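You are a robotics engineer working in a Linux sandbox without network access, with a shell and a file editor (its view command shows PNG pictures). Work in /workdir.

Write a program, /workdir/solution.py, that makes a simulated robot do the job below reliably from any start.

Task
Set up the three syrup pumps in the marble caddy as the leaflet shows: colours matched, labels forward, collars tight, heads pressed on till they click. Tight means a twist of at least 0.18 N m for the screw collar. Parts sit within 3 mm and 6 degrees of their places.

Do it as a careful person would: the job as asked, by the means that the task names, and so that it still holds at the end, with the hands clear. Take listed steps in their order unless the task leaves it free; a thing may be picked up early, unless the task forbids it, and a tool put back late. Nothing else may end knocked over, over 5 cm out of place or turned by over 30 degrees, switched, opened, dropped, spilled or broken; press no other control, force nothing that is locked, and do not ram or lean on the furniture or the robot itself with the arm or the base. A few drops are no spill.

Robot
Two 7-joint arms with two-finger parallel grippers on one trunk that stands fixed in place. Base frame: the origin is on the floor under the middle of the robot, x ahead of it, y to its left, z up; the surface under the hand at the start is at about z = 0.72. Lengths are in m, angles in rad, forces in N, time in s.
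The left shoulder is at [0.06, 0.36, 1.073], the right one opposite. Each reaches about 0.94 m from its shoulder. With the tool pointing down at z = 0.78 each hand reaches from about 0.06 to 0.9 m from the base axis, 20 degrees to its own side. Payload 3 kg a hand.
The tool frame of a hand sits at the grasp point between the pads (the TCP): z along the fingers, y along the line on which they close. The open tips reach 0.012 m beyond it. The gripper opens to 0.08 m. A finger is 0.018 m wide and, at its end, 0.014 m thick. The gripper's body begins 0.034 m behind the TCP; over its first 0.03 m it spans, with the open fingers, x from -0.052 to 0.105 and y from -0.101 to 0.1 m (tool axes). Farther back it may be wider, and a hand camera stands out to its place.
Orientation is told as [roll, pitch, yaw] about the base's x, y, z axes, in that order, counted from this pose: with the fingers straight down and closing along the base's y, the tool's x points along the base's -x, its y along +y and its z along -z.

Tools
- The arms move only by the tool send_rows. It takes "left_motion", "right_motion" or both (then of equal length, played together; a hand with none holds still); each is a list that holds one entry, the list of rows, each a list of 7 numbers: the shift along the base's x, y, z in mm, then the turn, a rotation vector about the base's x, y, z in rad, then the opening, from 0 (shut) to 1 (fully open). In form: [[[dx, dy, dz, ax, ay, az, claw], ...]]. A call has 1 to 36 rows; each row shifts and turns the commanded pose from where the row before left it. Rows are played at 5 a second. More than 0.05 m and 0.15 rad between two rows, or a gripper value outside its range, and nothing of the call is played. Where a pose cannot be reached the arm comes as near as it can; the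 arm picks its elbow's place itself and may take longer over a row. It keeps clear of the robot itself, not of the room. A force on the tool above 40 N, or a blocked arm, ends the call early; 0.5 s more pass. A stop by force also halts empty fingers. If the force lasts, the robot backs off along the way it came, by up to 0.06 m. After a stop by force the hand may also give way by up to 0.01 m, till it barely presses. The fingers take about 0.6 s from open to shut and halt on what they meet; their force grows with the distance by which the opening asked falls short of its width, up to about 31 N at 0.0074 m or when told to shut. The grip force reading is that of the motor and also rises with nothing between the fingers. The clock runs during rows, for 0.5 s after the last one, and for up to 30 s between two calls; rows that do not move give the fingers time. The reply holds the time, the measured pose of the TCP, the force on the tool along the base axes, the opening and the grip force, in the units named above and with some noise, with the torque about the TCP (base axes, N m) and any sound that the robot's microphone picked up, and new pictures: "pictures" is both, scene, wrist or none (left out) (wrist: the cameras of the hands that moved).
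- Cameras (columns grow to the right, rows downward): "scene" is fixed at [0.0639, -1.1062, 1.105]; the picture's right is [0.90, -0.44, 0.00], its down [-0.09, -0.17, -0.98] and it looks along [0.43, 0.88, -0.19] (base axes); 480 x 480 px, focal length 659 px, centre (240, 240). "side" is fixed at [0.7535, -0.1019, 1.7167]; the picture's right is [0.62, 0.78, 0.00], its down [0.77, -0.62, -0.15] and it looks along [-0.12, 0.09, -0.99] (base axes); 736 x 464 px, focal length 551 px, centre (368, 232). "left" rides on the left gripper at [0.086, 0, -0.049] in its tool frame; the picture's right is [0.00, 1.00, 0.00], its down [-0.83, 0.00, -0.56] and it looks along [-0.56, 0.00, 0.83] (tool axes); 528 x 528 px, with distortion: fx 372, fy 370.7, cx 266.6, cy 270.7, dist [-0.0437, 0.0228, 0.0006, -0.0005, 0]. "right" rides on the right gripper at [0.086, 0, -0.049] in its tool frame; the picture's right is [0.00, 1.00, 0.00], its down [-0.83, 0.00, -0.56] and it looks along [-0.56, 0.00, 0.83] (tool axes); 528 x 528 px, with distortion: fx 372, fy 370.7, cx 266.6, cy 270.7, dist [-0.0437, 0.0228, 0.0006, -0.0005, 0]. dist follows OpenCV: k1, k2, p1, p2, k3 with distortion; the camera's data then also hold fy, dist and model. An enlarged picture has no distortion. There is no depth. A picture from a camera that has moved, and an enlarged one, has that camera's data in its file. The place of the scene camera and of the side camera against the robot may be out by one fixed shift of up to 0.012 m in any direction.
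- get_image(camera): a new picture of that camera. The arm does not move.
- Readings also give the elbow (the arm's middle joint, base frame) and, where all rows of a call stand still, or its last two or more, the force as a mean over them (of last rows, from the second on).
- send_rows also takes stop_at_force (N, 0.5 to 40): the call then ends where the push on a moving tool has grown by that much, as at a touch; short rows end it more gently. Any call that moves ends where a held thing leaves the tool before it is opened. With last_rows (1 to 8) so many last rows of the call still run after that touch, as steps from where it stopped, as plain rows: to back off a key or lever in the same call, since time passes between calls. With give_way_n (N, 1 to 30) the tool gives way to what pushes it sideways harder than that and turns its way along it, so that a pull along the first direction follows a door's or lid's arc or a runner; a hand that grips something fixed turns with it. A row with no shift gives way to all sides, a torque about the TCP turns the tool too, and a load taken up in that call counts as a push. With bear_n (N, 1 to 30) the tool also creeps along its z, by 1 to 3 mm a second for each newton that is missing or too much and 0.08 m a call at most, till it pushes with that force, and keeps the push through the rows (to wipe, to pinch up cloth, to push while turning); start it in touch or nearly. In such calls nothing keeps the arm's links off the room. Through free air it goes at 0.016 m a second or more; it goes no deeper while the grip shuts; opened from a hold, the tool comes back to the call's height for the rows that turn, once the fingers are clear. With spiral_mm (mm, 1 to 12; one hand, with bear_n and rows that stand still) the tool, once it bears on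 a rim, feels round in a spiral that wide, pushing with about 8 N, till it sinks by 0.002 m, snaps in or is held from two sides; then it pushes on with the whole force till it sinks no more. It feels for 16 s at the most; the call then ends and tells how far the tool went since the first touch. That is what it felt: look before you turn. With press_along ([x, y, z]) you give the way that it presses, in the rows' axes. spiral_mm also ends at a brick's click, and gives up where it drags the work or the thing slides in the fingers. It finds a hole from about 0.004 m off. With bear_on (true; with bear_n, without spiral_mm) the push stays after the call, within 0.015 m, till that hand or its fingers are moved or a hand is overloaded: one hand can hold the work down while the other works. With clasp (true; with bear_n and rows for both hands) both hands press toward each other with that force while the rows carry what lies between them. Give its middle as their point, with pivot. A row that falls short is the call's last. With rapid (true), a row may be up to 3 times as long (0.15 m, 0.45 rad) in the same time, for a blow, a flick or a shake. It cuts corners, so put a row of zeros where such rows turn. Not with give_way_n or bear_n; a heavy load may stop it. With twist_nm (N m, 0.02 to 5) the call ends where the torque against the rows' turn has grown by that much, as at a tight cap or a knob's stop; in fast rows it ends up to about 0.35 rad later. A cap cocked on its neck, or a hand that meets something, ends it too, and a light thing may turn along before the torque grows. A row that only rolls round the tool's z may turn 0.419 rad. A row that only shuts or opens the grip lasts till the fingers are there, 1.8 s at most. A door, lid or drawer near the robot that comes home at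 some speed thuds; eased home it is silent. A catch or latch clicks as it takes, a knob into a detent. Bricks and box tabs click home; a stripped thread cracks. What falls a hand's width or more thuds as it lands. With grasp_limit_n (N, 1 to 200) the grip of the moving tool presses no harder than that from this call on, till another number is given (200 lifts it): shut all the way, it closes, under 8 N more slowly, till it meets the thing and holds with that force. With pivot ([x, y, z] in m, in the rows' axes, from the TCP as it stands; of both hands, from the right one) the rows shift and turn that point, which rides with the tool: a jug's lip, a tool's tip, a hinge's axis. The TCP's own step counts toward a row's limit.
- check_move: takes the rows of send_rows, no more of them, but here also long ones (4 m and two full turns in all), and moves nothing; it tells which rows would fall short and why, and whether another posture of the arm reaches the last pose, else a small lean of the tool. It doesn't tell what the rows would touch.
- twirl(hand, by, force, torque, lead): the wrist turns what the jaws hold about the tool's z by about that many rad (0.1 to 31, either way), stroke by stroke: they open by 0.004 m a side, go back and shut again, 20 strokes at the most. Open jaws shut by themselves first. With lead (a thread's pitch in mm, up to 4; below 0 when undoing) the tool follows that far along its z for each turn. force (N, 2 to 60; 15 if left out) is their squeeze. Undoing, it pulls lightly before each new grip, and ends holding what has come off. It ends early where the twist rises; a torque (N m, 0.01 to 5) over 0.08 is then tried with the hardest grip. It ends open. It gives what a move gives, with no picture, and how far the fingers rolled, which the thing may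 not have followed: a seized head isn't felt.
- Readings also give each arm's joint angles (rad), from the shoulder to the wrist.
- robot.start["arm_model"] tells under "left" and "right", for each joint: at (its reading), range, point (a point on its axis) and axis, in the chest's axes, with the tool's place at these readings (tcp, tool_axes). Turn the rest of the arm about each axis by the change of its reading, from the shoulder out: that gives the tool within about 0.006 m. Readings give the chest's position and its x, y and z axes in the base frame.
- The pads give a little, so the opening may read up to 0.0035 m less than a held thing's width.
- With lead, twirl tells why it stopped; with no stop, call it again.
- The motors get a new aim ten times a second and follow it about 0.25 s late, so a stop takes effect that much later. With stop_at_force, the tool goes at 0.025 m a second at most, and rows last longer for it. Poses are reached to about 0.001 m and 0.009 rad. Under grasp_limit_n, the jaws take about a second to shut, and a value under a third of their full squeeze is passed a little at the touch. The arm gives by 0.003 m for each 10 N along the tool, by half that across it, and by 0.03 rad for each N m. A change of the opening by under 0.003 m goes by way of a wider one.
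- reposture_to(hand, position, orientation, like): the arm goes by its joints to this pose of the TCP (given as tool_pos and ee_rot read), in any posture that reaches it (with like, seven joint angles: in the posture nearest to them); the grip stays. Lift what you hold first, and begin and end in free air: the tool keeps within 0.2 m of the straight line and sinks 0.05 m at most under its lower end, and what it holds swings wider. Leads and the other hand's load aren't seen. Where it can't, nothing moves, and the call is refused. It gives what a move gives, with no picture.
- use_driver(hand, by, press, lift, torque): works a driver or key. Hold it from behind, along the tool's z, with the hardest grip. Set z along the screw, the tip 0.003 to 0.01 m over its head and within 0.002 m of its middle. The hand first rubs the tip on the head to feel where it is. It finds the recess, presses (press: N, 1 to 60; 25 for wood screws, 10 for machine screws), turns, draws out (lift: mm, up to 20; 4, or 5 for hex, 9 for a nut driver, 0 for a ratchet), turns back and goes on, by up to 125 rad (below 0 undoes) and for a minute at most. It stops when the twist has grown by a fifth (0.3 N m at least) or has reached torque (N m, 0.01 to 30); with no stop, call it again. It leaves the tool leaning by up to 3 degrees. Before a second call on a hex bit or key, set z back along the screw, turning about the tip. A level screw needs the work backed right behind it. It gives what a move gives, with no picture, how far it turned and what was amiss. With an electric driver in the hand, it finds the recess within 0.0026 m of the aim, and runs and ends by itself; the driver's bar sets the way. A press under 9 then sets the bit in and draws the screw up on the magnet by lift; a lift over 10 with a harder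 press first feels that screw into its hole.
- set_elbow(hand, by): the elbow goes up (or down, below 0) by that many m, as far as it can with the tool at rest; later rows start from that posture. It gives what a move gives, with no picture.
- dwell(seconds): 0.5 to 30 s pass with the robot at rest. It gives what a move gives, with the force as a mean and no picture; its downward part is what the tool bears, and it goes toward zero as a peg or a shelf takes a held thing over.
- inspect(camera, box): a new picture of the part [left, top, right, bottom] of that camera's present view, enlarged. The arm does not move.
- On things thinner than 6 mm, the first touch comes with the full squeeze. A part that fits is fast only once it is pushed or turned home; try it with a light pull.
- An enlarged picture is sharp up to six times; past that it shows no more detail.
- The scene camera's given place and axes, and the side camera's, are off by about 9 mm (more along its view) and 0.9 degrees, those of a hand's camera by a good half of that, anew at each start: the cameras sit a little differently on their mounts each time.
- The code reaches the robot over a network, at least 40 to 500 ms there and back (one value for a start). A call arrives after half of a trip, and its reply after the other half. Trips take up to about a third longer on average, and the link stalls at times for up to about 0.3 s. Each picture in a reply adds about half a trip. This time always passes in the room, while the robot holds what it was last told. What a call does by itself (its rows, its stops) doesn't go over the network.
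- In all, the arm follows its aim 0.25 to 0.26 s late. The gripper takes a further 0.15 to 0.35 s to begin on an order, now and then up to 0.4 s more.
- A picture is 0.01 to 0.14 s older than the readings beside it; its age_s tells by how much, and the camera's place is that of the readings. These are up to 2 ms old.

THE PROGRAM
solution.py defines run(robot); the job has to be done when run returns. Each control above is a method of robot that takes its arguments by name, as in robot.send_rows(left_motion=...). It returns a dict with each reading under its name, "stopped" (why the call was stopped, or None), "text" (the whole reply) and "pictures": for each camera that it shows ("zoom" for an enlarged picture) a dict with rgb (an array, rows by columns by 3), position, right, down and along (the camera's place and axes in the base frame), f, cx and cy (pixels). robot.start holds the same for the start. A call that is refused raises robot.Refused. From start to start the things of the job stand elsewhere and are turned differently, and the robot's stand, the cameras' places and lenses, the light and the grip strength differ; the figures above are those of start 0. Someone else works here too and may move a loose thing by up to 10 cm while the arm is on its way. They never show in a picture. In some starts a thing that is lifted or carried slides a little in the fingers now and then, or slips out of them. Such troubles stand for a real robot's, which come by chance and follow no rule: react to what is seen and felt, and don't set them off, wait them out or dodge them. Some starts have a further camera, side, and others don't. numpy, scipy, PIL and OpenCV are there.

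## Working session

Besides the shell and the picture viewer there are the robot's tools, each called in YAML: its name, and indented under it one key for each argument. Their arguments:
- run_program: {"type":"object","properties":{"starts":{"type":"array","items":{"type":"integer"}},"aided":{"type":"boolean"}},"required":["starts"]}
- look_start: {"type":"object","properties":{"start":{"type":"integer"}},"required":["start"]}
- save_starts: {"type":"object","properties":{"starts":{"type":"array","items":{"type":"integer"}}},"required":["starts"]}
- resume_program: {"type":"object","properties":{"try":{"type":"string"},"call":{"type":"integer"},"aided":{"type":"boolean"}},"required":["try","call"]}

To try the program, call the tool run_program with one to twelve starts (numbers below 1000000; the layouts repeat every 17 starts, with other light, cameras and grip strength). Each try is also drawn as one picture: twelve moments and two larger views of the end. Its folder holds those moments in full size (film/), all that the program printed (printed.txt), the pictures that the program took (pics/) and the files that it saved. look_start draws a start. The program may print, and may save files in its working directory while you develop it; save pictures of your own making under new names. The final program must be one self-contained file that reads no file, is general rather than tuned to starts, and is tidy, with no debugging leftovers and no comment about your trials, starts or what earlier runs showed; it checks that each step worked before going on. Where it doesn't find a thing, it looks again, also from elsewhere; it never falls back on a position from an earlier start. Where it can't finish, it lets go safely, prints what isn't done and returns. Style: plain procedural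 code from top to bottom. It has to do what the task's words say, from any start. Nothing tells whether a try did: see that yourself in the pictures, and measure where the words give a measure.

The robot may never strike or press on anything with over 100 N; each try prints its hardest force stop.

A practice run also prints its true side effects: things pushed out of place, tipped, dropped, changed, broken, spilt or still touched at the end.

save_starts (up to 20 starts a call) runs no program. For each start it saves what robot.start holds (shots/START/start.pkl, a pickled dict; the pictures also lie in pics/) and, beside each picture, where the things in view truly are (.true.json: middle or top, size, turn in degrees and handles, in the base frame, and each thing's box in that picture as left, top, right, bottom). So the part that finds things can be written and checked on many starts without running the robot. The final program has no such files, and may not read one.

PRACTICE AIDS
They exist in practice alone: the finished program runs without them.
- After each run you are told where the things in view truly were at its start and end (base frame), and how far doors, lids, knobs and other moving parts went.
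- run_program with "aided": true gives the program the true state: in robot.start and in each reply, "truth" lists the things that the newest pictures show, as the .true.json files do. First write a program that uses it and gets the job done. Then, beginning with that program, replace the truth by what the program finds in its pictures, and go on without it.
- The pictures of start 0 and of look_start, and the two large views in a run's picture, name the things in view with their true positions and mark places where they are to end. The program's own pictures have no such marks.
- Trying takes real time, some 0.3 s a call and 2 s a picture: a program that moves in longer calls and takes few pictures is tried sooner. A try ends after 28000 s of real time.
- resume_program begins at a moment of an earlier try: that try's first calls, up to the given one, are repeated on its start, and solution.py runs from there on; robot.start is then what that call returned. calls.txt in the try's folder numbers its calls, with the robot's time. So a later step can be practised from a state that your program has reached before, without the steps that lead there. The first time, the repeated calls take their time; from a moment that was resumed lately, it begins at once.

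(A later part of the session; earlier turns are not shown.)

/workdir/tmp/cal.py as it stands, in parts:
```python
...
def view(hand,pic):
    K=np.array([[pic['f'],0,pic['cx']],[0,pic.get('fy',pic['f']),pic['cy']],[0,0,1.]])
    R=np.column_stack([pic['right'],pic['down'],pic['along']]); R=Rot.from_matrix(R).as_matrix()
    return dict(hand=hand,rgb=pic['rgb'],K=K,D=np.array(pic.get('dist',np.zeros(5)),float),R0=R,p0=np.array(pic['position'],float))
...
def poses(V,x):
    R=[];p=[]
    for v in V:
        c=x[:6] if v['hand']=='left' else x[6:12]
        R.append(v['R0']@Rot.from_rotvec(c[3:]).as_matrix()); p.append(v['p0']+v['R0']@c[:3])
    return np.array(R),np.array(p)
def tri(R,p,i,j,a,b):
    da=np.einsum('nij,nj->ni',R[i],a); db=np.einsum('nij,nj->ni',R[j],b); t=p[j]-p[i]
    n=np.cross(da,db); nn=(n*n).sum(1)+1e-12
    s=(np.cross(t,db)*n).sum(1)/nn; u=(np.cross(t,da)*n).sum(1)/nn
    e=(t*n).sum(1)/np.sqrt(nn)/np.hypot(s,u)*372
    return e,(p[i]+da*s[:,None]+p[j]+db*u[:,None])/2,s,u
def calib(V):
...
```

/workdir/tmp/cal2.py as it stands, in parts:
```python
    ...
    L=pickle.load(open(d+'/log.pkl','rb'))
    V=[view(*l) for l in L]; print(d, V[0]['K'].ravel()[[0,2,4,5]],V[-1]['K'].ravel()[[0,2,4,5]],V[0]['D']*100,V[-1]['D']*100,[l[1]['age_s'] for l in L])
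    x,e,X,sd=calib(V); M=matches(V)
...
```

run_program:
  starts: [3,5,6,8,9,13,15,18]

```text
start 3: the program ran to its end; ended at 82 s after 25 calls; force stops 0; side effects: none; picture: runs/011_start3/film.png
truly, at the start (base frame, m): marble syrup caddy middle [0.803, -0.014, 0.737], turned 83.0 degrees; square chocolate bottle middle [0.598, 0.156, 0.784], turned -93.0 degrees; brown neck ring middle [0.679, -0.027, 0.724], turned -26.0 degrees; syrup pump middle [0.6, 0.251, 0.801], turned -87.0 degrees; square caramel bottle middle [0.776, 0.177, 0.784], turned -67.0 degrees; orange neck ring middle [0.584, 0.065, 0.724], turned 175.0 degrees; syrup pump middle [0.665, 0.254, 0.801], turned -87.0 degrees; square vanilla bottle middle [0.681, 0.05, 0.784], turned -8.0 degrees; yellow neck ring middle [0.62, -0.31, 0.724], turned -164.0 degrees; syrup pump middle [0.73, 0.257, 0.801], turned -87.0 degrees; screw collar middle [0.903, -0.291, 0.729], turned -133.0 degrees; pump head middle [0.549, -0.34, 0.732], turned 85.0 degrees; screw collar middle [0.803, -0.255, 0.729], turned -80.0 degrees; pump head middle [0.683, -0.241, 0.732], turned 12.0 degrees; screw collar middle [0.601, -0.076, 0.729], turned -83.0 degrees; pump head middle [0.592, -0.143, 0.732], turned -75.0 degrees
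truly, at the end (base frame, m): marble syrup caddy middle [0.803, -0.014, 0.737], turned 83.0 degrees; square chocolate bottle middle [0.598, 0.156, 0.784], turned -93.0 degrees; brown neck ring middle [0.679, -0.027, 0.724], turned -26.0 degrees; syrup pump middle [0.6, 0.251, 0.801], turned -87.0 degrees; square caramel bottle middle [0.776, 0.177, 0.784], turned -67.0 degrees; orange neck ring middle [0.584, 0.065, 0.724], turned 175.0 degrees; syrup pump middle [0.665, 0.254, 0.801], turned -87.0 degrees; square vanilla bottle middle [0.681, 0.05, 0.784], turned -8.0 degrees; yellow neck ring middle [0.62, -0.31, 0.724], turned -164.0 degrees; syrup pump middle [0.73, 0.257, 0.801], turned -87.0 degrees; screw collar middle [0.903, -0.291, 0.729], turned -133.0 degrees; pump head middle [0.549, -0.34, 0.732], turned 85.0 degrees; screw collar middle [0.803, -0.255, 0.729], turned -80.0 degrees; pump head middle [0.683, -0.241, 0.732], turned 12.0 degrees; screw collar middle [0.601, -0.076, 0.729], turned -83.0 degrees; pump head middle [0.592, -0.143, 0.732], turned -75.0 degrees

start 5: the program ran to its end; ended at 89 s after 25 calls; force stops 0; side effects: none; picture: runs/011_start5/film.png
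truly, at the start (base frame, m): marble syrup caddy middle [0.671, -0.056, 0.737], turned -92.0 degrees; square chocolate bottle middle [0.726, 0.124, 0.784], turned 23.0 degrees; brown neck ring middle [0.577, 0.027, 0.724], turned -137.0 degrees; syrup pump middle [0.581, 0.203, 0.801], turned -92.0 degrees; square caramel bottle middle [0.473, 0.169, 0.784], turned 42.0 degrees; orange neck ring middle [0.54, -0.187, 0.724], turned -147.0 degrees; syrup pump middle [0.646, 0.202, 0.801], turned -92.0 degrees; square vanilla bottle middle [0.784, -0.147, 0.784], turned -52.0 degrees; yellow neck ring middle [0.537, -0.278, 0.724], turned -36.0 degrees; syrup pump middle [0.711, 0.2, 0.801], turned -92.0 degrees; screw collar middle [0.474, 0.062, 0.729], turned 11.0 degrees; pump head middle [0.447, -0.269, 0.732], turned -161.0 degrees; screw collar middle [0.701, -0.258, 0.729], turned 13.0 degrees; pump head middle [0.78, -0.298, 0.732], turned 119.0 degrees; screw collar middle [0.759, -0.035, 0.729], turned 90.0 degrees; pump head middle [0.669, -0.359, 0.732], turned -93.0 degrees
truly, at the end (base frame, m): marble syrup caddy middle [0.671, -0.056, 0.737], turned -92.0 degrees; square chocolate bottle middle [0.726, 0.124, 0.784], turned 23.0 degrees; brown neck ring middle [0.577, 0.027, 0.724], turned -137.0 degrees; syrup pump middle [0.581, 0.203, 0.801], turned -92.0 degrees; square caramel bottle middle [0.473, 0.169, 0.784], turned 42.0 degrees; orange neck ring middle [0.54, -0.187, 0.724], turned -147.0 degrees; syrup pump middle [0.646, 0.202, 0.801], turned -92.0 degrees; square vanilla bottle middle [0.784, -0.147, 0.784], turned -52.0 degrees; yellow neck ring middle [0.537, -0.278, 0.724], turned -36.0 degrees; syrup pump middle [0.711,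 0.2, 0.801], turned -92.0 degrees; screw collar middle [0.474, 0.062, 0.729], turned 11.0 degrees; pump head middle [0.447, -0.269, 0.732], turned -161.0 degrees; screw collar middle [0.701, -0.258, 0.729], turned 13.0 degrees; pump head middle [0.78, -0.298, 0.732], turned 119.0 degrees; screw collar middle [0.759, -0.035, 0.729], turned 90.0 degrees; pump head middle [0.669, -0.359, 0.732], turned -93.0 degrees

start 6: the program ran to its end; ended at 81 s after 25 calls; force stops 0; side effects: none; picture: runs/011_start6/film.png
truly, at the start (base frame, m): marble syrup caddy middle [0.689, -0.07, 0.737], turned -90.0 degrees; square chocolate bottle middle [0.486, -0.068, 0.784], turned 109.0 degrees; brown neck ring middle [0.825, -0.143, 0.724], turned 51.0 degrees; syrup pump middle [0.745, 0.208, 0.801], turned -91.0 degrees; square caramel bottle middle [0.82, 0.123, 0.784], turned 171.0 degrees; orange neck ring middle [0.606, 0.075, 0.724], turned 9.0 degrees; syrup pump middle [0.81, 0.206, 0.801], turned -91.0 degrees; square vanilla bottle middle [0.839, 0.033, 0.784], turned -65.0 degrees; yellow neck ring middle [0.588, -0.238, 0.724], turned 110.0 degrees; syrup pump middle [0.875, 0.205, 0.801], turned -91.0 degrees; screw collar middle [0.596, -0.065, 0.729], turned 46.0 degrees; pump head middle [0.813, -0.202, 0.732], turned -85.0 degrees; screw collar middle [0.787, -0.042, 0.729], turned -131.0 degrees; pump head middle [0.457, 0.001, 0.732], turned 66.0 degrees; screw collar middle [0.46, -0.344, 0.729], turned -48.0 degrees; pump head middle [0.463, -0.199, 0.732], turned -42.0 degrees
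truly, at the end (base frame, m): marble syrup caddy middle [0.689, -0.07, 0.737], turned -90.0 degrees; square chocolate bottle middle [0.486, -0.068, 0.784], turned 109.0 degrees; brown neck ring middle [0.825, -0.143, 0.724], turned 51.0 degrees; syrup pump middle [0.745, 0.208, 0.801], turned -91.0 degrees; square caramel bottle middle [0.82, 0.123, 0.784], turned 171.0 degrees; orange neck ring middle [0.606, 0.075, 0.724], turned 9.0 degrees; syrup pump middle [0.81, 0.206, 0.801], turned -91.0 degrees; square vanilla bottle middle [0.839, 0.033, 0.784], turned -65.0 degrees; yellow neck ring middle [0.588, -0.238, 0.724], turned 110.0 degrees; syrup pump middle [0.875, 0.205, 0.801], turned -91.0 degrees; screw collar middle [0.596, -0.065, 0.729], turned 46.0 degrees; pump head middle [0.813, -0.202, 0.732], turned -85.0 degrees; screw collar middle [0.787, -0.042, 0.729], turned -131.0 degrees; pump head middle [0.457, 0.001, 0.732], turned 66.0 degrees; screw collar middle [0.46, -0.344, 0.729], turned -48.0 degrees; pump head middle [0.463, -0.199, 0.732], turned -42.0 degrees

start 8: the program ran to its end; ended at 82 s after 25 calls; force stops 0; side effects: none; picture: runs/011_start8/film.png
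truly, at the start (base frame, m): marble syrup caddy middle [0.629, -0.034, 0.737], turned -94.0 degrees; square chocolate bottle middle [0.764, 0.027, 0.784], turned -132.0 degrees; brown neck ring middle [0.52, -0.012, 0.724], turned -66.0 degrees; syrup pump middle [0.497, 0.197, 0.801], turned -91.0 degrees; square caramel bottle middle [0.395, -0.016, 0.784], turned -69.0 degrees; orange neck ring middle [0.63, -0.259, 0.724], turned -22.0 degrees; syrup pump middle [0.562, 0.197, 0.801], turned -91.0 degrees; square vanilla bottle middle [0.408, 0.122, 0.784], turned 117.0 degrees; yellow neck ring middle [0.75, -0.146, 0.724], turned -160.0 degrees; syrup pump middle [0.627, 0.196, 0.801], turned -91.0 degrees; screw collar middle [0.522, -0.197, 0.729], turned 86.0 degrees; pump head middle [0.448, -0.304, 0.732], turned 60.0 degrees; screw collar middle [0.599, -0.344, 0.729], turned 105.0 degrees; pump head middle [0.751, -0.284, 0.732], turned 165.0 degrees; screw collar middle [0.715, -0.353, 0.729], turned 12.0 degrees; pump head middle [0.434, -0.106, 0.732], turned -11.0 degrees
truly, at the end (base frame, m): marble syrup caddy middle [0.629, -0.034, 0.737], turned -94.0 degrees; square chocolate bottle middle [0.764, 0.027, 0.784], turned -132.0 degrees; brown neck ring middle [0.52, -0.012, 0.724], turned -66.0 degrees; syrup pump middle [0.497, 0.197, 0.801], turned -91.0 degrees; square caramel bottle middle [0.395, -0.016, 0.784], turned -69.0 degrees; orange neck ring middle [0.63, -0.259, 0.724], turned -22.0 degrees; syrup pump middle [0.562, 0.197, 0.801], turned -91.0 degrees; square vanilla bottle middle [0.408, 0.122, 0.784], turned 117.0 degrees; yellow neck ring middle [0.75, -0.146, 0.724], turned -160.0 degrees; syrup pump middle [0.627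, 0.196, 0.801], turned -91.0 degrees; screw collar middle [0.522, -0.197, 0.729], turned 86.0 degrees; pump head middle [0.448, -0.304, 0.732], turned 60.0 degrees; screw collar middle [0.599, -0.344, 0.729], turned 105.0 degrees; pump head middle [0.751, -0.284, 0.732], turned 165.0 degrees; screw collar middle [0.715, -0.353, 0.729], turned 12.0 degrees; pump head middle [0.434, -0.106, 0.732], turned -11.0 degrees

start 9: the program ran to its end; ended at 82 s after 25 calls; force stops 0; side effects: none; picture: runs/011_start9/film.png
truly, at the start (base frame, m): marble syrup caddy middle [0.539, -0.025, 0.737], turned 164.0 degrees; square chocolate bottle middle [0.837, 0.15, 0.784], turned 1.0 degrees; brown neck ring middle [0.834, -0.203, 0.724], turned 104.0 degrees; syrup pump middle [0.552, 0.185, 0.801], turned -88.0 degrees; square caramel bottle middle [0.733, 0.087, 0.784], turned 65.0 degrees; orange neck ring middle [0.834, 0.002, 0.724], turned -30.0 degrees; syrup pump middle [0.617, 0.187, 0.801], turned -88.0 degrees; square vanilla bottle middle [0.729, -0.029, 0.784], turned 158.0 degrees; yellow neck ring middle [0.635, -0.227, 0.724], turned 24.0 degrees; syrup pump middle [0.682, 0.19, 0.801], turned -88.0 degrees; screw collar middle [0.846, -0.352, 0.729], turned 132.0 degrees; pump head middle [0.581, -0.139, 0.732], turned -78.0 degrees; screw collar middle [0.484, -0.221, 0.729], turned 54.0 degrees; pump head middle [0.699, -0.352, 0.732], turned 103.0 degrees; screw collar middle [0.74, -0.228, 0.729], turned 26.0 degrees; pump head middle [0.814, -0.095, 0.732], turned 111.0 degrees
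truly, at the end (base frame, m): marble syrup caddy middle [0.539, -0.025, 0.737], turned 164.0 degrees; square chocolate bottle middle [0.837, 0.15, 0.784], turned 1.0 degrees; brown neck ring middle [0.834, -0.203, 0.724], turned 104.0 degrees; syrup pump middle [0.552, 0.185, 0.801], turned -88.0 degrees; square caramel bottle middle [0.733, 0.087, 0.784], turned 65.0 degrees; orange neck ring middle [0.834, 0.002, 0.724], turned -30.0 degrees; syrup pump middle [0.617, 0.187, 0.801], turned -88.0 degrees; square vanilla bottle middle [0.729, -0.029, 0.784], turned 158.0 degrees; yellow neck ring middle [0.635, -0.227, 0.724], turned 24.0 degrees; syrup pump middle [0.682, 0.19, 0.801], turned -88.0 degrees; screw collar middle [0.846, -0.352, 0.729], turned 132.0 degrees; pump head middle [0.581, -0.139, 0.732], turned -78.0 degrees; screw collar middle [0.484, -0.221, 0.729], turned 54.0 degrees; pump head middle [0.699, -0.352, 0.732], turned 103.0 degrees; screw collar middle [0.74, -0.228, 0.729], turned 26.0 degrees; pump head middle [0.814, -0.095, 0.732], turned 111.0 degrees

start 13: the program ran to its end; ended at 85 s after 25 calls; force stops 0; side effects: none; picture: runs/011_start13/film.png
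truly, at the start (base frame, m): marble syrup caddy middle [0.701, 0.052, 0.737], turned 99.0 degrees; square chocolate bottle middle [0.81, 0.253, 0.784], turned 29.0 degrees; brown neck ring middle [0.522, -0.196, 0.724], turned 161.0 degrees; syrup pump middle [0.581, 0.229, 0.801], turned -88.0 degrees; square caramel bottle middle [0.389, 0.145, 0.784], turned -175.0 degrees; orange neck ring middle [0.785, -0.126, 0.724], turned -27.0 degrees; syrup pump middle [0.646, 0.231, 0.801], turned -88.0 degrees; square vanilla bottle middle [0.563, -0.059, 0.784], turned 47.0 degrees; yellow neck ring middle [0.591, 0.129, 0.724], turned -111.0 degrees; syrup pump middle [0.711, 0.234, 0.801], turned -88.0 degrees; screw collar middle [0.592, -0.272, 0.729], turned 61.0 degrees; pump head middle [0.872, -0.261, 0.732], turned 33.0 degrees; screw collar middle [0.416, 0.06, 0.729], turned 83.0 degrees; pump head middle [0.568, 0.043, 0.732], turned -44.0 degrees; screw collar middle [0.713, -0.185, 0.729], turned -129.0 degrees; pump head middle [0.68, -0.316, 0.732], turned 112.0 degrees
truly, at the end (base frame, m): marble syrup caddy middle [0.701, 0.052, 0.737], turned 99.0 degrees; square chocolate bottle middle [0.81, 0.253, 0.784], turned 29.0 degrees; brown neck ring middle [0.522, -0.196, 0.724], turned 161.0 degrees; syrup pump middle [0.581, 0.229, 0.801], turned -88.0 degrees; square caramel bottle middle [0.389, 0.145, 0.784], turned -175.0 degrees; orange neck ring middle [0.785, -0.126, 0.724], turned -27.0 degrees; syrup pump middle [0.646, 0.231, 0.801], turned -88.0 degrees; square vanilla bottle middle [0.563, -0.059, 0.784], turned 47.0 degrees; yellow neck ring middle [0.591, 0.129, 0.724], turned -111.0 degrees; syrup pump middle [0.711, 0.234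, 0.801], turned -88.0 degrees; screw collar middle [0.592, -0.272, 0.729], turned 61.0 degrees; pump head middle [0.872, -0.261, 0.732], turned 33.0 degrees; screw collar middle [0.416, 0.06, 0.729], turned 83.0 degrees; pump head middle [0.568, 0.043, 0.732], turned -44.0 degrees; screw collar middle [0.713, -0.185, 0.729], turned -129.0 degrees; pump head middle [0.68, -0.316, 0.732], turned 112.0 degrees

start 15: the program ran to its end; ended at 82 s after 25 calls; force stops 0; side effects: none; picture: runs/011_start15/film.png
truly, at the start (base frame, m): marble syrup caddy middle [0.619, -0.014, 0.737], turned -92.0 degrees; square chocolate bottle middle [0.73, 0.031, 0.784], turned 96.0 degrees; brown neck ring middle [0.471, 0.184, 0.724], turned 91.0 degrees; syrup pump middle [0.552, 0.252, 0.801], turned -92.0 degrees; square caramel bottle middle [0.737, -0.036, 0.784], turned 171.0 degrees; orange neck ring middle [0.745, -0.125, 0.724], turned 137.0 degrees; syrup pump middle [0.617, 0.25, 0.801], turned -92.0 degrees; square vanilla bottle middle [0.43, 0.0, 0.784], turned -90.0 degrees; yellow neck ring middle [0.524, 0.044, 0.724], turned 24.0 degrees; syrup pump middle [0.682, 0.247, 0.801], turned -92.0 degrees; screw collar middle [0.672, -0.183, 0.729], turned 17.0 degrees; pump head middle [0.362, -0.054, 0.732], turned -90.0 degrees; screw collar middle [0.765, -0.211, 0.729], turned -157.0 degrees; pump head middle [0.505, -0.172, 0.732], turned 13.0 degrees; screw collar middle [0.605, -0.215, 0.729], turned -90.0 degrees; pump head middle [0.852, -0.299, 0.732], turned 60.0 degrees
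truly, at the end (base frame, m): marble syrup caddy middle [0.619, -0.014, 0.737], turned -92.0 degrees; square chocolate bottle middle [0.73, 0.031, 0.784], turned 96.0 degrees; brown neck ring middle [0.471, 0.184, 0.724], turned 91.0 degrees; syrup pump middle [0.552, 0.252, 0.801], turned -92.0 degrees; square caramel bottle middle [0.737, -0.036, 0.784], turned 171.0 degrees; orange neck ring middle [0.745, -0.125, 0.724], turned 137.0 degrees; syrup pump middle [0.617, 0.25, 0.801], turned -92.0 degrees; square vanilla bottle middle [0.43, 0.0, 0.784], turned -90.0 degrees; yellow neck ring middle [0.524, 0.044, 0.724], turned 24.0 degrees; syrup pump middle [0.682, 0.247, 0.801], turned -92.0 degrees; screw collar middle [0.672, -0.183, 0.729], turned 17.0 degrees; pump head middle [0.362, -0.054, 0.732], turned -90.0 degrees; screw collar middle [0.765, -0.211, 0.729], turned -157.0 degrees; pump head middle [0.505, -0.172, 0.732], turned 13.0 degrees; screw collar middle [0.605, -0.215, 0.729], turned -90.0 degrees; pump head middle [0.852, -0.299, 0.732], turned 60.0 degrees

start 18: the program ran to its end; ended at 80 s after 25 calls; force stops 0; side effects: none; picture: runs/011_start18/film.png
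truly, at the start (base frame, m): marble syrup caddy middle [0.703, 0.087, 0.737], turned -93.0 degrees; square chocolate bottle middle [0.447, 0.307, 0.784], turned 15.0 degrees; brown neck ring middle [0.831, 0.022, 0.724], turned -159.0 degrees; syrup pump middle [0.558, 0.288, 0.801], turned -77.0 degrees; square caramel bottle middle [0.612, 0.108, 0.784], turned 12.0 degrees; orange neck ring middle [0.853, 0.109, 0.724], turned 18.0 degrees; syrup pump middle [0.621, 0.303, 0.801], turned -77.0 degrees; square vanilla bottle middle [0.82, 0.189, 0.784], turned -165.0 degrees; yellow neck ring middle [0.524, -0.065, 0.724], turned 41.0 degrees; syrup pump middle [0.684, 0.318, 0.801], turned -77.0 degrees; screw collar middle [0.661, -0.102, 0.729], turned 116.0 degrees; pump head middle [0.603, 0.014, 0.732], turned 22.0 degrees; screw collar middle [0.794, 0.083, 0.729], turned -99.0 degrees; pump head middle [0.448, -0.064, 0.732], turned 43.0 degrees; screw collar middle [0.743, -0.122, 0.729], turned 149.0 degrees; pump head middle [0.848, -0.147, 0.732], turned 50.0 degrees
truly, at the end (base frame, m): marble syrup caddy middle [0.703, 0.087, 0.737], turned -93.0 degrees; square chocolate bottle middle [0.447, 0.307, 0.784], turned 15.0 degrees; brown neck ring middle [0.831, 0.022, 0.724], turned -159.0 degrees; syrup pump middle [0.558, 0.288, 0.801], turned -77.0 degrees; square caramel bottle middle [0.612, 0.108, 0.784], turned 12.0 degrees; orange neck ring middle [0.853, 0.109, 0.724], turned 18.0 degrees; syrup pump middle [0.621, 0.303, 0.801], turned -77.0 degrees; square vanilla bottle middle [0.82, 0.189, 0.784], turned -165.0 degrees; yellow neck ring middle [0.524, -0.065, 0.724], turned 41.0 degrees; syrup pump middle [0.684, 0.318, 0.801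], turned -77.0 degrees; screw collar middle [0.661, -0.102, 0.729], turned 116.0 degrees; pump head middle [0.603, 0.014, 0.732], turned 22.0 degrees; screw collar middle [0.794, 0.083, 0.729], turned -99.0 degrees; pump head middle [0.448, -0.064, 0.732], turned 43.0 degrees; screw collar middle [0.743, -0.122, 0.729], turned 149.0 degrees; pump head middle [0.848, -0.147, 0.732], turned 50.0 degrees
```

```bash
cd /workdir; cut -c1-170 runs/011_start3/out.txt | sed -n '5,9p;14,18p'; sed -i 's/V=\[view(\*l) for l in/V=[view(*l[:2]) for l in/' tmp/cal.py tmp/cal2.py; cat > tmp/cal3.py <<'E'
from cal import *
np.set_printoptions(precision=1,suppress=True,linewidth=200,sign=' ')
def matches(V):
    M=[]
    for i in range(len(V)):
        for j in range(i):
            s=V[i]['desc']@V[j]['desc'].T; b=s.argmax(1); top=np.partition(s,-2,axis=1)[:,-2:]
            ok=(1-top[:,1]<0.64*(1-top[:,0]))&(s.argmax(0)[b]==np.arange(len(b)))
            a=np.nonzero(ok)[0]; b=b[a]
            M.append(np.c_[np.full(len(a),i),np.full(len(a),j),V[i]['rays'][a],V[j]['rays'][b],V[i]['size'][a]])
    return np.vstack(M)
for d in sys.argv[1:]:
    L=pickle.load(open(d+'/log.pkl','rb'))
    V=[view(*l[:2]) for l in L]
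    x,e,X,sd=calib(V); M=matches(V)
    i,j=M[:,0].astype(int),M[:,1].astype(int)
    e,X,s,u=tri(*poses(V,x),i,j,M[:,2:5],M[:,5:8]); ok=(abs(e)<1.5)&(s>0.1)&(u>0.1)&(X[:,2]>-0.1)&(M[:,8]<12)
    m=M[ok];i=i[ok];j=j[ok]; hand=np.array([v['hand']=='right' for v in V]).astype(int)
    z=X[ok,2]; print(d,len(m),'base %.3f'%np.median(abs(e[ok])),x*1000,'%.1f'%(np.median(z[abs(z-.754)<.004])*1000))
    def adj(r,k,y):
        n=r[:,:2]/r[:,2:]; c=y.reshape(2,4)[hand[k]]; r2=(n*n).sum(1)[:,None]
        n=n*(1+c[:,:1]+c[:,3:]*r2)+c[:,1:3]; r=np.c_[n,np.ones(len(n))]; return r/np.linalg.norm(r,axis=1)[:,None]
    def f1(x): return tri(*poses(V,x),i,j,adj(m[:,2:5],i,x[12:]),adj(m[:,5:8],j,x[12:]))
    def f2(x):
        R,p=poses(V,x); y=x[12:].reshape(-1,6); return tri(Rot.from_rotvec(y[:,3:]).as_matrix()@R,p+y[:,:3],i,j,m[:,2:5],m[:,5:8])
    for f,n,w in ((f1,8,10),(f2,6*len(V),500)):
        sol=least_squares(lambda x:np.r_[f(x)[0],x[12:]*w],np.r_[x,np.zeros(n)],loss='cauchy',f_scale=0.3,x_scale=0.01,max_nfev=12)
        e,X,s,u=f(sol.x); z=X[:,2]; print('%29.3f'%np.median(abs(e)),sol.x[:12]*1000,'%.1f'%(np.median(z[abs(z-.754)<.004])*1000),sol.x[12:]*1000 if n==8 else (sol.x[12:].reshape(-1,6)*1000).std(0))
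E
python3 tmp/cal3.py runs/011_start{3,5,6,8,9,18}
```

```text
right 0.62 0.16 1.05 0.15 -1.3 [0.6205, -0.1603, 1.0496] [0.004, 0.15, -1.302] [0.248, 0.155, 0.058, 1.932, 0.162, 1.051, 1.527] None
right 0.6 0.1 0.97 -0.15 0.4 [0.5997, -0.1009, 0.9701] [-0.002, -0.149, 0.403] [0.227, 0.211, 0.227, 2.121, -0.091, 0.668, 0.108] None
right 0.6 0.2 1.05 0.15 1.6 [0.5982, -0.1986, 1.0499] [-0.003, 0.148, 1.599] [0.075, 0.087, 0.264, 2.012, -0.187, 1.094, -1.171] None
right 0.72 0.1 1.05 0.3 3.3 [0.7205, -0.0996, 1.0502] [0.005, 0.298, -2.977] [-0.009, 0.407, 0.452, 1.7, -0.342, 0.806, -2.712] None
right 0.74 0.28 1.05 0.3 3.1 [0.7422, -0.2802, 1.05] [-0.007, 0.304, 3.098] [-0.227, 0.316, 0.382, 1.82, -0.237, 0.738, -2.826] None
left 0.6 0.2 1.05 0.15 -1.6 [0.5981, 0.2008, 1.0507] [-0.005, 0.159, -1.602] [0.021, 0.093, 0.319, 2.004, -0.199, 1.112, -1.168] None
left 0.6 0.1 0.97 -0.15 -0.4 [0.5998, 0.1003, 0.9695] [0.004, -0.152, -0.4] [0.182, 0.215, 0.274, 2.122, -0.11, 0.663, 0.127] None
left 0.6 0.14 1.05 0.15 1.4 [0.6003, 0.14, 1.0495] [-0.003, 0.148, 1.402] [0.237, 0.112, 0.115, 1.995, 0.157, 1.011, 1.672] None
left 0.72 0.1 1.05 0.3 2.8 [0.6164, 0.134, 1.0491] [-0.001, 0.169, 2.459] [1.532, 1.559, -1.941, 1.936, 1.578, 1.831, 2.075] None
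left 0.74 0.28 1.05 0.3 3.1 [0.6153, 0.135, 1.0478] [-0.001, 0.169, 2.457] [1.552, 1.518, -1.915, 1.941, 1.546, 1.792, 2.072] None
runs/011_start3 3968 base 0.217 [-1.9 -6.  -3.9  2.9 -1.9 -2.4 -1.1  1.2  1.1  2.3  9.7  5.2] 753.6
                        0.212 [-2.2 -6.1 -3.2  2.4 -3.4 -2.2 -1.7  1.9 -0.1  1.   9.5  5.4] 753.6 [ 0.6  2.3 -0.3  2.2 -2.9  1.8 -2.8  0.4]
                        0.160 [-1.5 -5.  -5.   3.4 -3.1  0.5 -1.6  2.4  0.8  3.5 10.8  6.2] 755.1 [ 0.3  0.5  0.4  0.2  0.2  0.4]
runs/011_start5 5931 base 0.220 [ 0.7 -1.2  4.1  4.1  3.3  2.1  4.2 -0.9 -3.3 -2.7 -7.5  8.9] 753.5
                        0.209 [ 0.8 -1.5  3.6  6.7  3.7  2.5  4.  -0.1 -4.4 -4.7 -7.3  9.1] 753.7 [-1.3 -0.6  3.8  1.4 -2.7  0.1 -3.8  0.5]
                        0.145 [ 0.5 -1.3  4.3  3.9  3.8  1.7  3.8 -0.9 -4.2 -3.2 -6.7  7.1] 754.0 [ 0.4  0.3  0.2  0.5  0.3  0.3]
runs/011_start6 5381 base 0.181 [-0.4  1.9  6.8 -8.8 -3.  -4.1 -0.9  4.5 -6.7  2.2 -0.6  1.9] 753.3
                        0.174 [-0.4  1.4  7.  -5.2 -2.6 -3.8 -1.2  4.5 -6.9  2.6 -1.   2.1] 753.3 [ 1.2 -0.6  5.3 -1.3 -0.3  1.   0.4 -0.5]
                        0.138 [-0.2  1.9  6.8 -8.6 -2.7 -5.5 -0.7  4.2 -7.2  1.6 -0.9  1.9] 753.3 [ 0.2  0.3  0.3  0.2  0.2  0.2]
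runs/011_start8 7153 base 0.199 [-5.1 -3.4 -3.2  2.1  6.3  2.3  5.4  3.9  1.1 -4.6  2.1 -1.8] 754.1
                        0.197 [-5.  -3.9 -2.2  5.   6.7  2.9  5.5  3.9  1.6 -4.2  2.6 -1.9] 754.2 [ 1.8 -1.   4.7  2.1  0.9 -0.9  0.4  0.7]
                        0.134 [-4.8 -2.8 -3.   2.9  5.4  3.9  4.6  3.8  0.8 -4.9  3.8 -2.2] 754.4 [ 0.3  0.2  0.3  0.4  0.3  0.3]
runs/011_start9 4935 base 0.204 [-2.4  4.7 -1.2 10.8 10.8  7.  -0.8  1.7  4.1 -1.  -3.5  5.5] 752.5
                        0.197 [-2.4  5.7 -4.2 11.5 12.   7.1 -1.   1.5  3.7 -1.2 -3.5  5.6] 752.3 [-6.5 -1.6 -1.5 -3.5 -1.9  0.4  0.  -0.6]
                        0.136 [-2.1  4.9 -1.2 11.  10.4  6.9 -0.2  2.   3.8 -0.5 -4.8  5.9] 752.7 [ 0.2  0.3  0.2  0.2  0.4  0.3]
runs/011_start18 4822 base 0.258 [ 2.3  0.2  4.1  6.8 -5.6  9.5  1.6  6.3 -7.4  4.  11.1  7.7] 754.1
                        0.248 [  2.1  -1.4   3.8   7.3  -6.1   9.7   2.3   6.3 -10.5   1.2  12.7   7.4] 753.5 [-2.7  1.1  4.   0.6 -7.9 -3.5 -3.3 -0.9]
                        0.187 [ 2.5  1.2  2.3  7.4 -5.9  8.7  1.5  7.1 -9.   3.9 10.8  6.1] 755.7 [ 0.3  0.4  0.3  0.4  0.8  1.4]
```

```bash
cd /workdir && ls . tmp src runs shots | head -150 && cat tmp/cal.py tmp/geo.py tmp/base.py tmp/survey0.py tmp/truth.py
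```

```text
.:
pics
runs
shots
solution.py
src
start0
tmp

runs:
002_start0
003_start3
004_start0
004_start1
004_start9
005_start0
006_start0
007_start0
008_start0
009_start0
010_start0
011_start13
011_start15
011_start18
011_start3
011_start5
011_start6
011_start8
011_start9

shots:
0
1
10
11
12
13
14
15
16
2
3
4
5
6
7
8
9

src:

tmp:
a.png
b.png
base.py
cal.py
cal2.py
cal3.py
g1.py
g2.py
geo.py
m.py
m_left_0.png
m_left_1.png
m_right_0.png
m_right_1.png
m_scene_0.png
m_scene_1.png
m_side_0.png
m_side_1.png
mont.py
r.py
rep.py
show.py
survey0.py
truth.py
import numpy as np, cv2, pickle, sys, time
from scipy.spatial.transform import Rotation as Rot
from scipy.optimize import least_squares
def view(hand,pic):
    K=np.array([[pic['f'],0,pic['cx']],[0,pic.get('fy',pic['f']),pic['cy']],[0,0,1.]])
    R=np.column_stack([pic['right'],pic['down'],pic['along']]); R=Rot.from_matrix(R).as_matrix()
    return dict(hand=hand,rgb=pic['rgb'],K=K,D=np.array(pic.get('dist',np.zeros(5)),float),R0=R,p0=np.array(pic['position'],float))
def feats(v):
    g=cv2.cvtColor(v['rgb'],cv2.COLOR_RGB2GRAY).astype(np.float32)
    g=np.log(g+12); g=g-cv2.GaussianBlur(g,(0,0),25)
    g=np.clip(128+g*110,0,255).astype(np.uint8)
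    m=np.full(g.shape,255,np.uint8); m[385:,:125]=0; m[385:,405:]=0; m[:4]=0
    k,d=cv2.SIFT_create(1500,contrastThreshold=0.015,enable_precise_upscale=True).detectAndCompute(g,m)
    pts=np.array([q.pt for q in k]); n=cv2.undistortPoints(pts[:,None],v['K'],v['D'])[:,0]
    r=np.c_[n,np.ones(len(n))]; v['rays']=r/np.linalg.norm(r,axis=1)[:,None]; v['desc']=np.sqrt(d/d.sum(1,keepdims=True)); v['size']=np.array([q.size for q in k])
def poses(V,x):
    R=[];p=[]
    for v in V:
        c=x[:6] if v['hand']=='left' else x[6:12]
        R.append(v['R0']@Rot.from_rotvec(c[3:]).as_matrix()); p.append(v['p0']+v['R0']@c[:3])
    return np.array(R),np.array(p)
def tri(R,p,i,j,a,b):
    da=np.einsum('nij,nj->ni',R[i],a); db=np.einsum('nij,nj->ni',R[j],b); t=p[j]-p[i]
    n=np.cross(da,db); nn=(n*n).sum(1)+1e-12
    s=(np.cross(t,db)*n).sum(1)/nn; u=(np.cross(t,da)*n).sum(1)/nn
    e=(t*n).sum(1)/np.sqrt(nn)/np.hypot(s,u)*372
    return e,(p[i]+da*s[:,None]+p[j]+db*u[:,None])/2,s,u
def calib(V):
    for v in V: feats(v)
    M=[]
    for i in range(len(V)):
        for j in range(i):
            s=V[i]['desc']@V[j]['desc'].T; b=s.argmax(1); top=np.partition(s,-2,axis=1)[:,-2:]
            ok=(1-top[:,1]<0.64*(1-top[:,0]))&(s.argmax(0)[b]==np.arange(len(b)))
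            a=np.nonzero(ok)[0]; b=b[a]
            M.append(np.c_[np.full(len(a),i),np.full(len(a),j),V[i]['rays'][a],V[j]['rays'][b],V[i]['size'][a]])
    M=np.vstack(M); x=np.zeros(12)
    for gate,fs in ((15,3),(4,1),(1.5,0.3)):
        i,j=M[:,0].astype(int),M[:,1].astype(int)
        e,X,s,u=tri(*poses(V,x),i,j,M[:,2:5],M[:,5:8])
        ok=(abs(e)<gate)&(s>0.1)&(u>0.1)&(X[:,2]>-0.1)&(M[:,8]<12)
        m=M[ok];i=i[ok];j=j[ok]
        sol=least_squares(lambda x:np.r_[tri(*poses(V,x),i,j,m[:,2:5],m[:,5:8])[0],x/np.tile([.02]*3+[.04]*3,2)],x,loss='cauchy',f_scale=fs,x_scale=0.01)
        x=sol.x
    e,X,s,u=tri(*poses(V,x),i,j,m[:,2:5],m[:,5:8])
    cov=np.linalg.inv(sol.jac.T@sol.jac)*0.3**2
    R,p=poses(V,x)
    for v,r,q in zip(V,R,p): v['R']=r; v['p']=q
    return x,e,X,np.sqrt(np.diag(cov))
if __name__=='__main__':
    np.set_printoptions(precision=2,suppress=True,linewidth=200)
    for d in sys.argv[1:]:
        V=[view(*l[:2]) for l in pickle.load(open(d+'/log.pkl','rb'))]
        t=time.time(); x,e,X,sd=calib(V)
        z=X[:,2]; print(d,len(e),np.median(abs(e)),time.time()-t); print(x*1000); print(sd*1000)
        for z0 in (0.72,0.754):
            zz=z[abs(z-z0)<0.004]; print('  z',len(zz),np.median(zz),np.median(abs(zz-np.median(zz))))
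from cal import *
def project(v,X):
    c=(X-v['p'])@v['R']; x=c[...,0]/c[...,2]; y=c[...,1]/c[...,2]; k1,k2,p1,p2,k3=v['D']; r=x*x+y*y
    d=1+k1*r+k2*r*r
    return np.stack([v['K'][0,0]*(x*d+2*p1*x*y+p2*(r+2*x*x))+v['K'][0,2],v['K'][1,1]*(y*d+p1*(r+2*y*y)+2*p2*x*y)+v['K'][1,2]],-1)
def plane(v,o,a,b,ra,rb,res,grid=None):
    A,B=np.meshgrid(np.arange(ra[0],ra[1],res),np.arange(rb[0],rb[1],res))
    uv=project(v,np.array(o)+A[...,None]*np.array(a)+B[...,None]*np.array(b)).astype(np.float32)
    im=cv2.remap(v['rgb'],uv[...,0],uv[...,1],cv2.INTER_CUBIC)
    if grid:
        for t in np.arange(np.ceil(ra[0]/grid),ra[1]/grid):
            x=int(round((t*grid-ra[0])/res)); cv2.line(im,(x,0),(x,8),(255,0,255)); cv2.putText(im,f'{t*grid*1000:.0f}',(x+1,20),0,0.35,(255,0,255))
            for s in np.arange(np.ceil(rb[0]/grid),rb[1]/grid):
                y=int(round((s*grid-rb[0])/res)); im[y-1:y+1,x-1:x+1]=(255,0,255)
                if t==np.ceil(ra[0]/grid): cv2.putText(im,f'{s*grid*1000:.0f}',(1,y+4),0,0.35,(255,0,255))
    return im
def save(f,im): cv2.imwrite(f,np.ascontiguousarray(im[...,::-1]))
X0=np.array([-1.79,-1.11,1.77,2.25,-1.84,-5.47,1.45,1.97,10.57,2.16,-6.48,-9.24])/1000
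def cv_(hand,pic,x=X0):
    v=view(hand,pic); R,p=poses([v],x); v['R']=R[0]; v['p']=p[0]; return v
import numpy as np, cv2, pickle
from scipy.spatial.transform import Rotation as Rot
S={'claw':{'left':1.0,'right':1.0},'log':[]}
F=open('out.txt','w')
def say(*a): print(*a,file=F); F.flush()
def init(robot): S['robot']=robot; S['r']=robot.start
def pose(h): return np.array(S['r'][h+'_tool_pos'],float), Rot.from_euler('xyz',S['r'][h+'_ee_rot']).as_matrix()
def note(tag,h,r):
    S['r']=r
    extra=[l for l in r['text'].split('\n') if not l.startswith(('t:','left','right','chest'))]
    if tag: say(tag,r['t'],r[h+'_tool_pos'],r[h+'_ee_rot'],'F',r[h+'_force'],'T',r[h+'_ft_torque'],'w',r[h+'_gripper_width'],r[h+'_grasp_force'],'stop:',[e[:400] for e in extra], {k:v for k,v in r.items() if not k.startswith(('left','right','chest','text','pictures','stopped')) and k!='t'})
    return r
def rows(h,rs,tag='',**kw):
    return note(tag,h,S['robot'].send_rows(**{h+'_motion':[[[float(v) for v in r] for r in rs]]},**kw))
def go(h,p=None,rpy=None,claw=None,step=0.04,tag='',still=1,**kw):
    p0,Ra=pose(h); p=p0 if p is None else np.array(p,float)
    rv=np.zeros(3) if rpy is None else Rot.from_matrix(Rot.from_euler('xyz',rpy).as_matrix()@Ra.T).as_rotvec()
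    if claw is not None: S['claw'][h]=claw
    c=S['claw'][h]
    n=int(max(1,np.ceil(np.linalg.norm(p-p0)/step),np.ceil(np.linalg.norm(rv)/0.13)))
    return rows(h,[list((p-p0)/n*1000)+list(rv/n)+[c]]*n+[[0]*6+[c]]*still,tag,**kw)
def settle(h,p,rpy,tag='',**kw):
    go(h,p,rpy,**kw)
    for k in range(4):
        if np.linalg.norm((pose(h)[0]-p)[:2])<0.0005: break
        go(h,p,rpy)
    note(tag+f' settle{k}',h,S['r'])
def grip(h,c,tag='',**kw):
    S['claw'][h]=c; return rows(h,[[0]*6+[c]]*3,tag,**kw)
def dz(h,d,step=0.04,tag='',**kw):
    n=int(np.ceil(abs(d)/step)); return rows(h,[[0,0,d/n*1000,0,0,0,S['claw'][h]]]*n,tag,**kw)
def shot(h,tag,box=None):
    r=S['robot'].get_image(camera=h) if box is None else S['robot'].inspect(camera=h,box=[int(b) for b in box])
    S['log'].append((tag,h,list(r['pictures'].values())[0],pose(h) if h in('left','right') else None))
    pickle.dump(S['log'],open('log.pkl','wb'))
def side(tag,p,size=100):
    c=S['scene']; d=np.array(p)-c['position']; u=c['cx']+c['f']*(d@c['right'])/(d@c['along']); v=c['cy']+c['f']*(d@c['down'])/(d@c['along'])
    shot('scene',tag,[u-size/2,v-size/2,u+size/2,v+size/2])
import math, pickle
import numpy as np
from scipy.spatial.transform import Rotation as Rot
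FLIP=np.diag([-1.,1,-1]); SH={'left':np.array([.06,.36,1.073]),'right':np.array([.06,-.36,1.073])}
W={}
def rot(a): return Rot.from_euler('xyz',a).as_matrix()
def pose(h):
    r=W['r']; p=np.array(r[h+'_tool_pos']); a=np.array(r[h+'_ee_rot']); d=p-SH[h]
    g=math.atan2(d[1],d[0])-r[h+'_joint angles'][6]; a[2]+=2*np.pi*round((g-a[2])/2/np.pi)
    return p,a
def move(h,p,a,**kw):
    p0,a0=pose(h); p=np.array(p,float); a=np.array(a,float)
    n=int(np.ceil(1.5*max(np.linalg.norm(p-p0)/.045,np.linalg.norm(a-a0)/.14,1))); t=np.linspace(0,1,n+1); t=t*t*(3-2*t)
    P=p0+t[:,None]*(p-p0); R=Rot.from_euler('xyz',a0+t[:,None]*(a-a0))
    rows=np.c_[np.diff(P,axis=0)*1000,(R[1:]*R[:-1].inv()).as_rotvec(),np.ones(n)].tolist()+[[0]*6+[1]]*3
    while rows:
        W['r']=W['robot'].send_rows(**{h+'_motion':[rows[:36]]},**(kw if len(rows)<=36 else {})); rows=rows[36:]
    return W['r']
def run(robot):
    W['robot']=robot; W['r']=robot.start; log=[]; f=open('out.txt','w')
    for h,sg,o in (('right',-1,'left'),('left',1,'right')):
        move(o,[0.38,-0.48*sg,1.06],[0,0,0])
        A=[(0.46,0.27,1.08,0.40,0),(0.46,0.06,1.08,0.40,0),(0.62,0.05,1.08,0.2,0),(0.67,0.27,1.08,0.25,0)]
        if h=='right': A+=[(0.62,0.16,1.05,0.15,-1.3),(0.60,0.10,0.97,-0.15,0.4),(0.60,0.20,1.05,0.15,1.6),(0.72,0.10,1.05,0.3,3.3),(0.74,0.28,1.05,0.3,3.1)]
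        else: A+=[(0.60,0.20,1.05,0.15,-1.6),(0.60,0.10,0.97,-0.15,-0.4),(0.60,0.14,1.05,0.15,1.4),(0.72,0.10,1.05,0.3,2.8),(0.74,0.28,1.05,0.3,3.1)]
        for x,y,z,pitch,yaw in A:
            r=move(h,[x,y*sg,z],[0,pitch,yaw],pictures='wrist')
            print(h,x,y,z,pitch,yaw,r[h+'_tool_pos'],r[h+'_ee_rot'],r[h+'_joint angles'],r['stopped'],file=f)
            log.append((h,r['pictures'][h],r[h+'_tool_pos'],r[h+'_ee_rot']))
    pickle.dump(log,open('log.pkl','wb')); f.close()
import json,glob,numpy as np
def truth(s):
    T={}
    for f in glob.glob(f'/workdir/shots/{s%17}/pics/*.true.json'):
        for t in json.load(open(f))['things']:
            T[(t['name'],tuple(t['centre']))]=t
    return [T[k] for k in sorted(T)]
```

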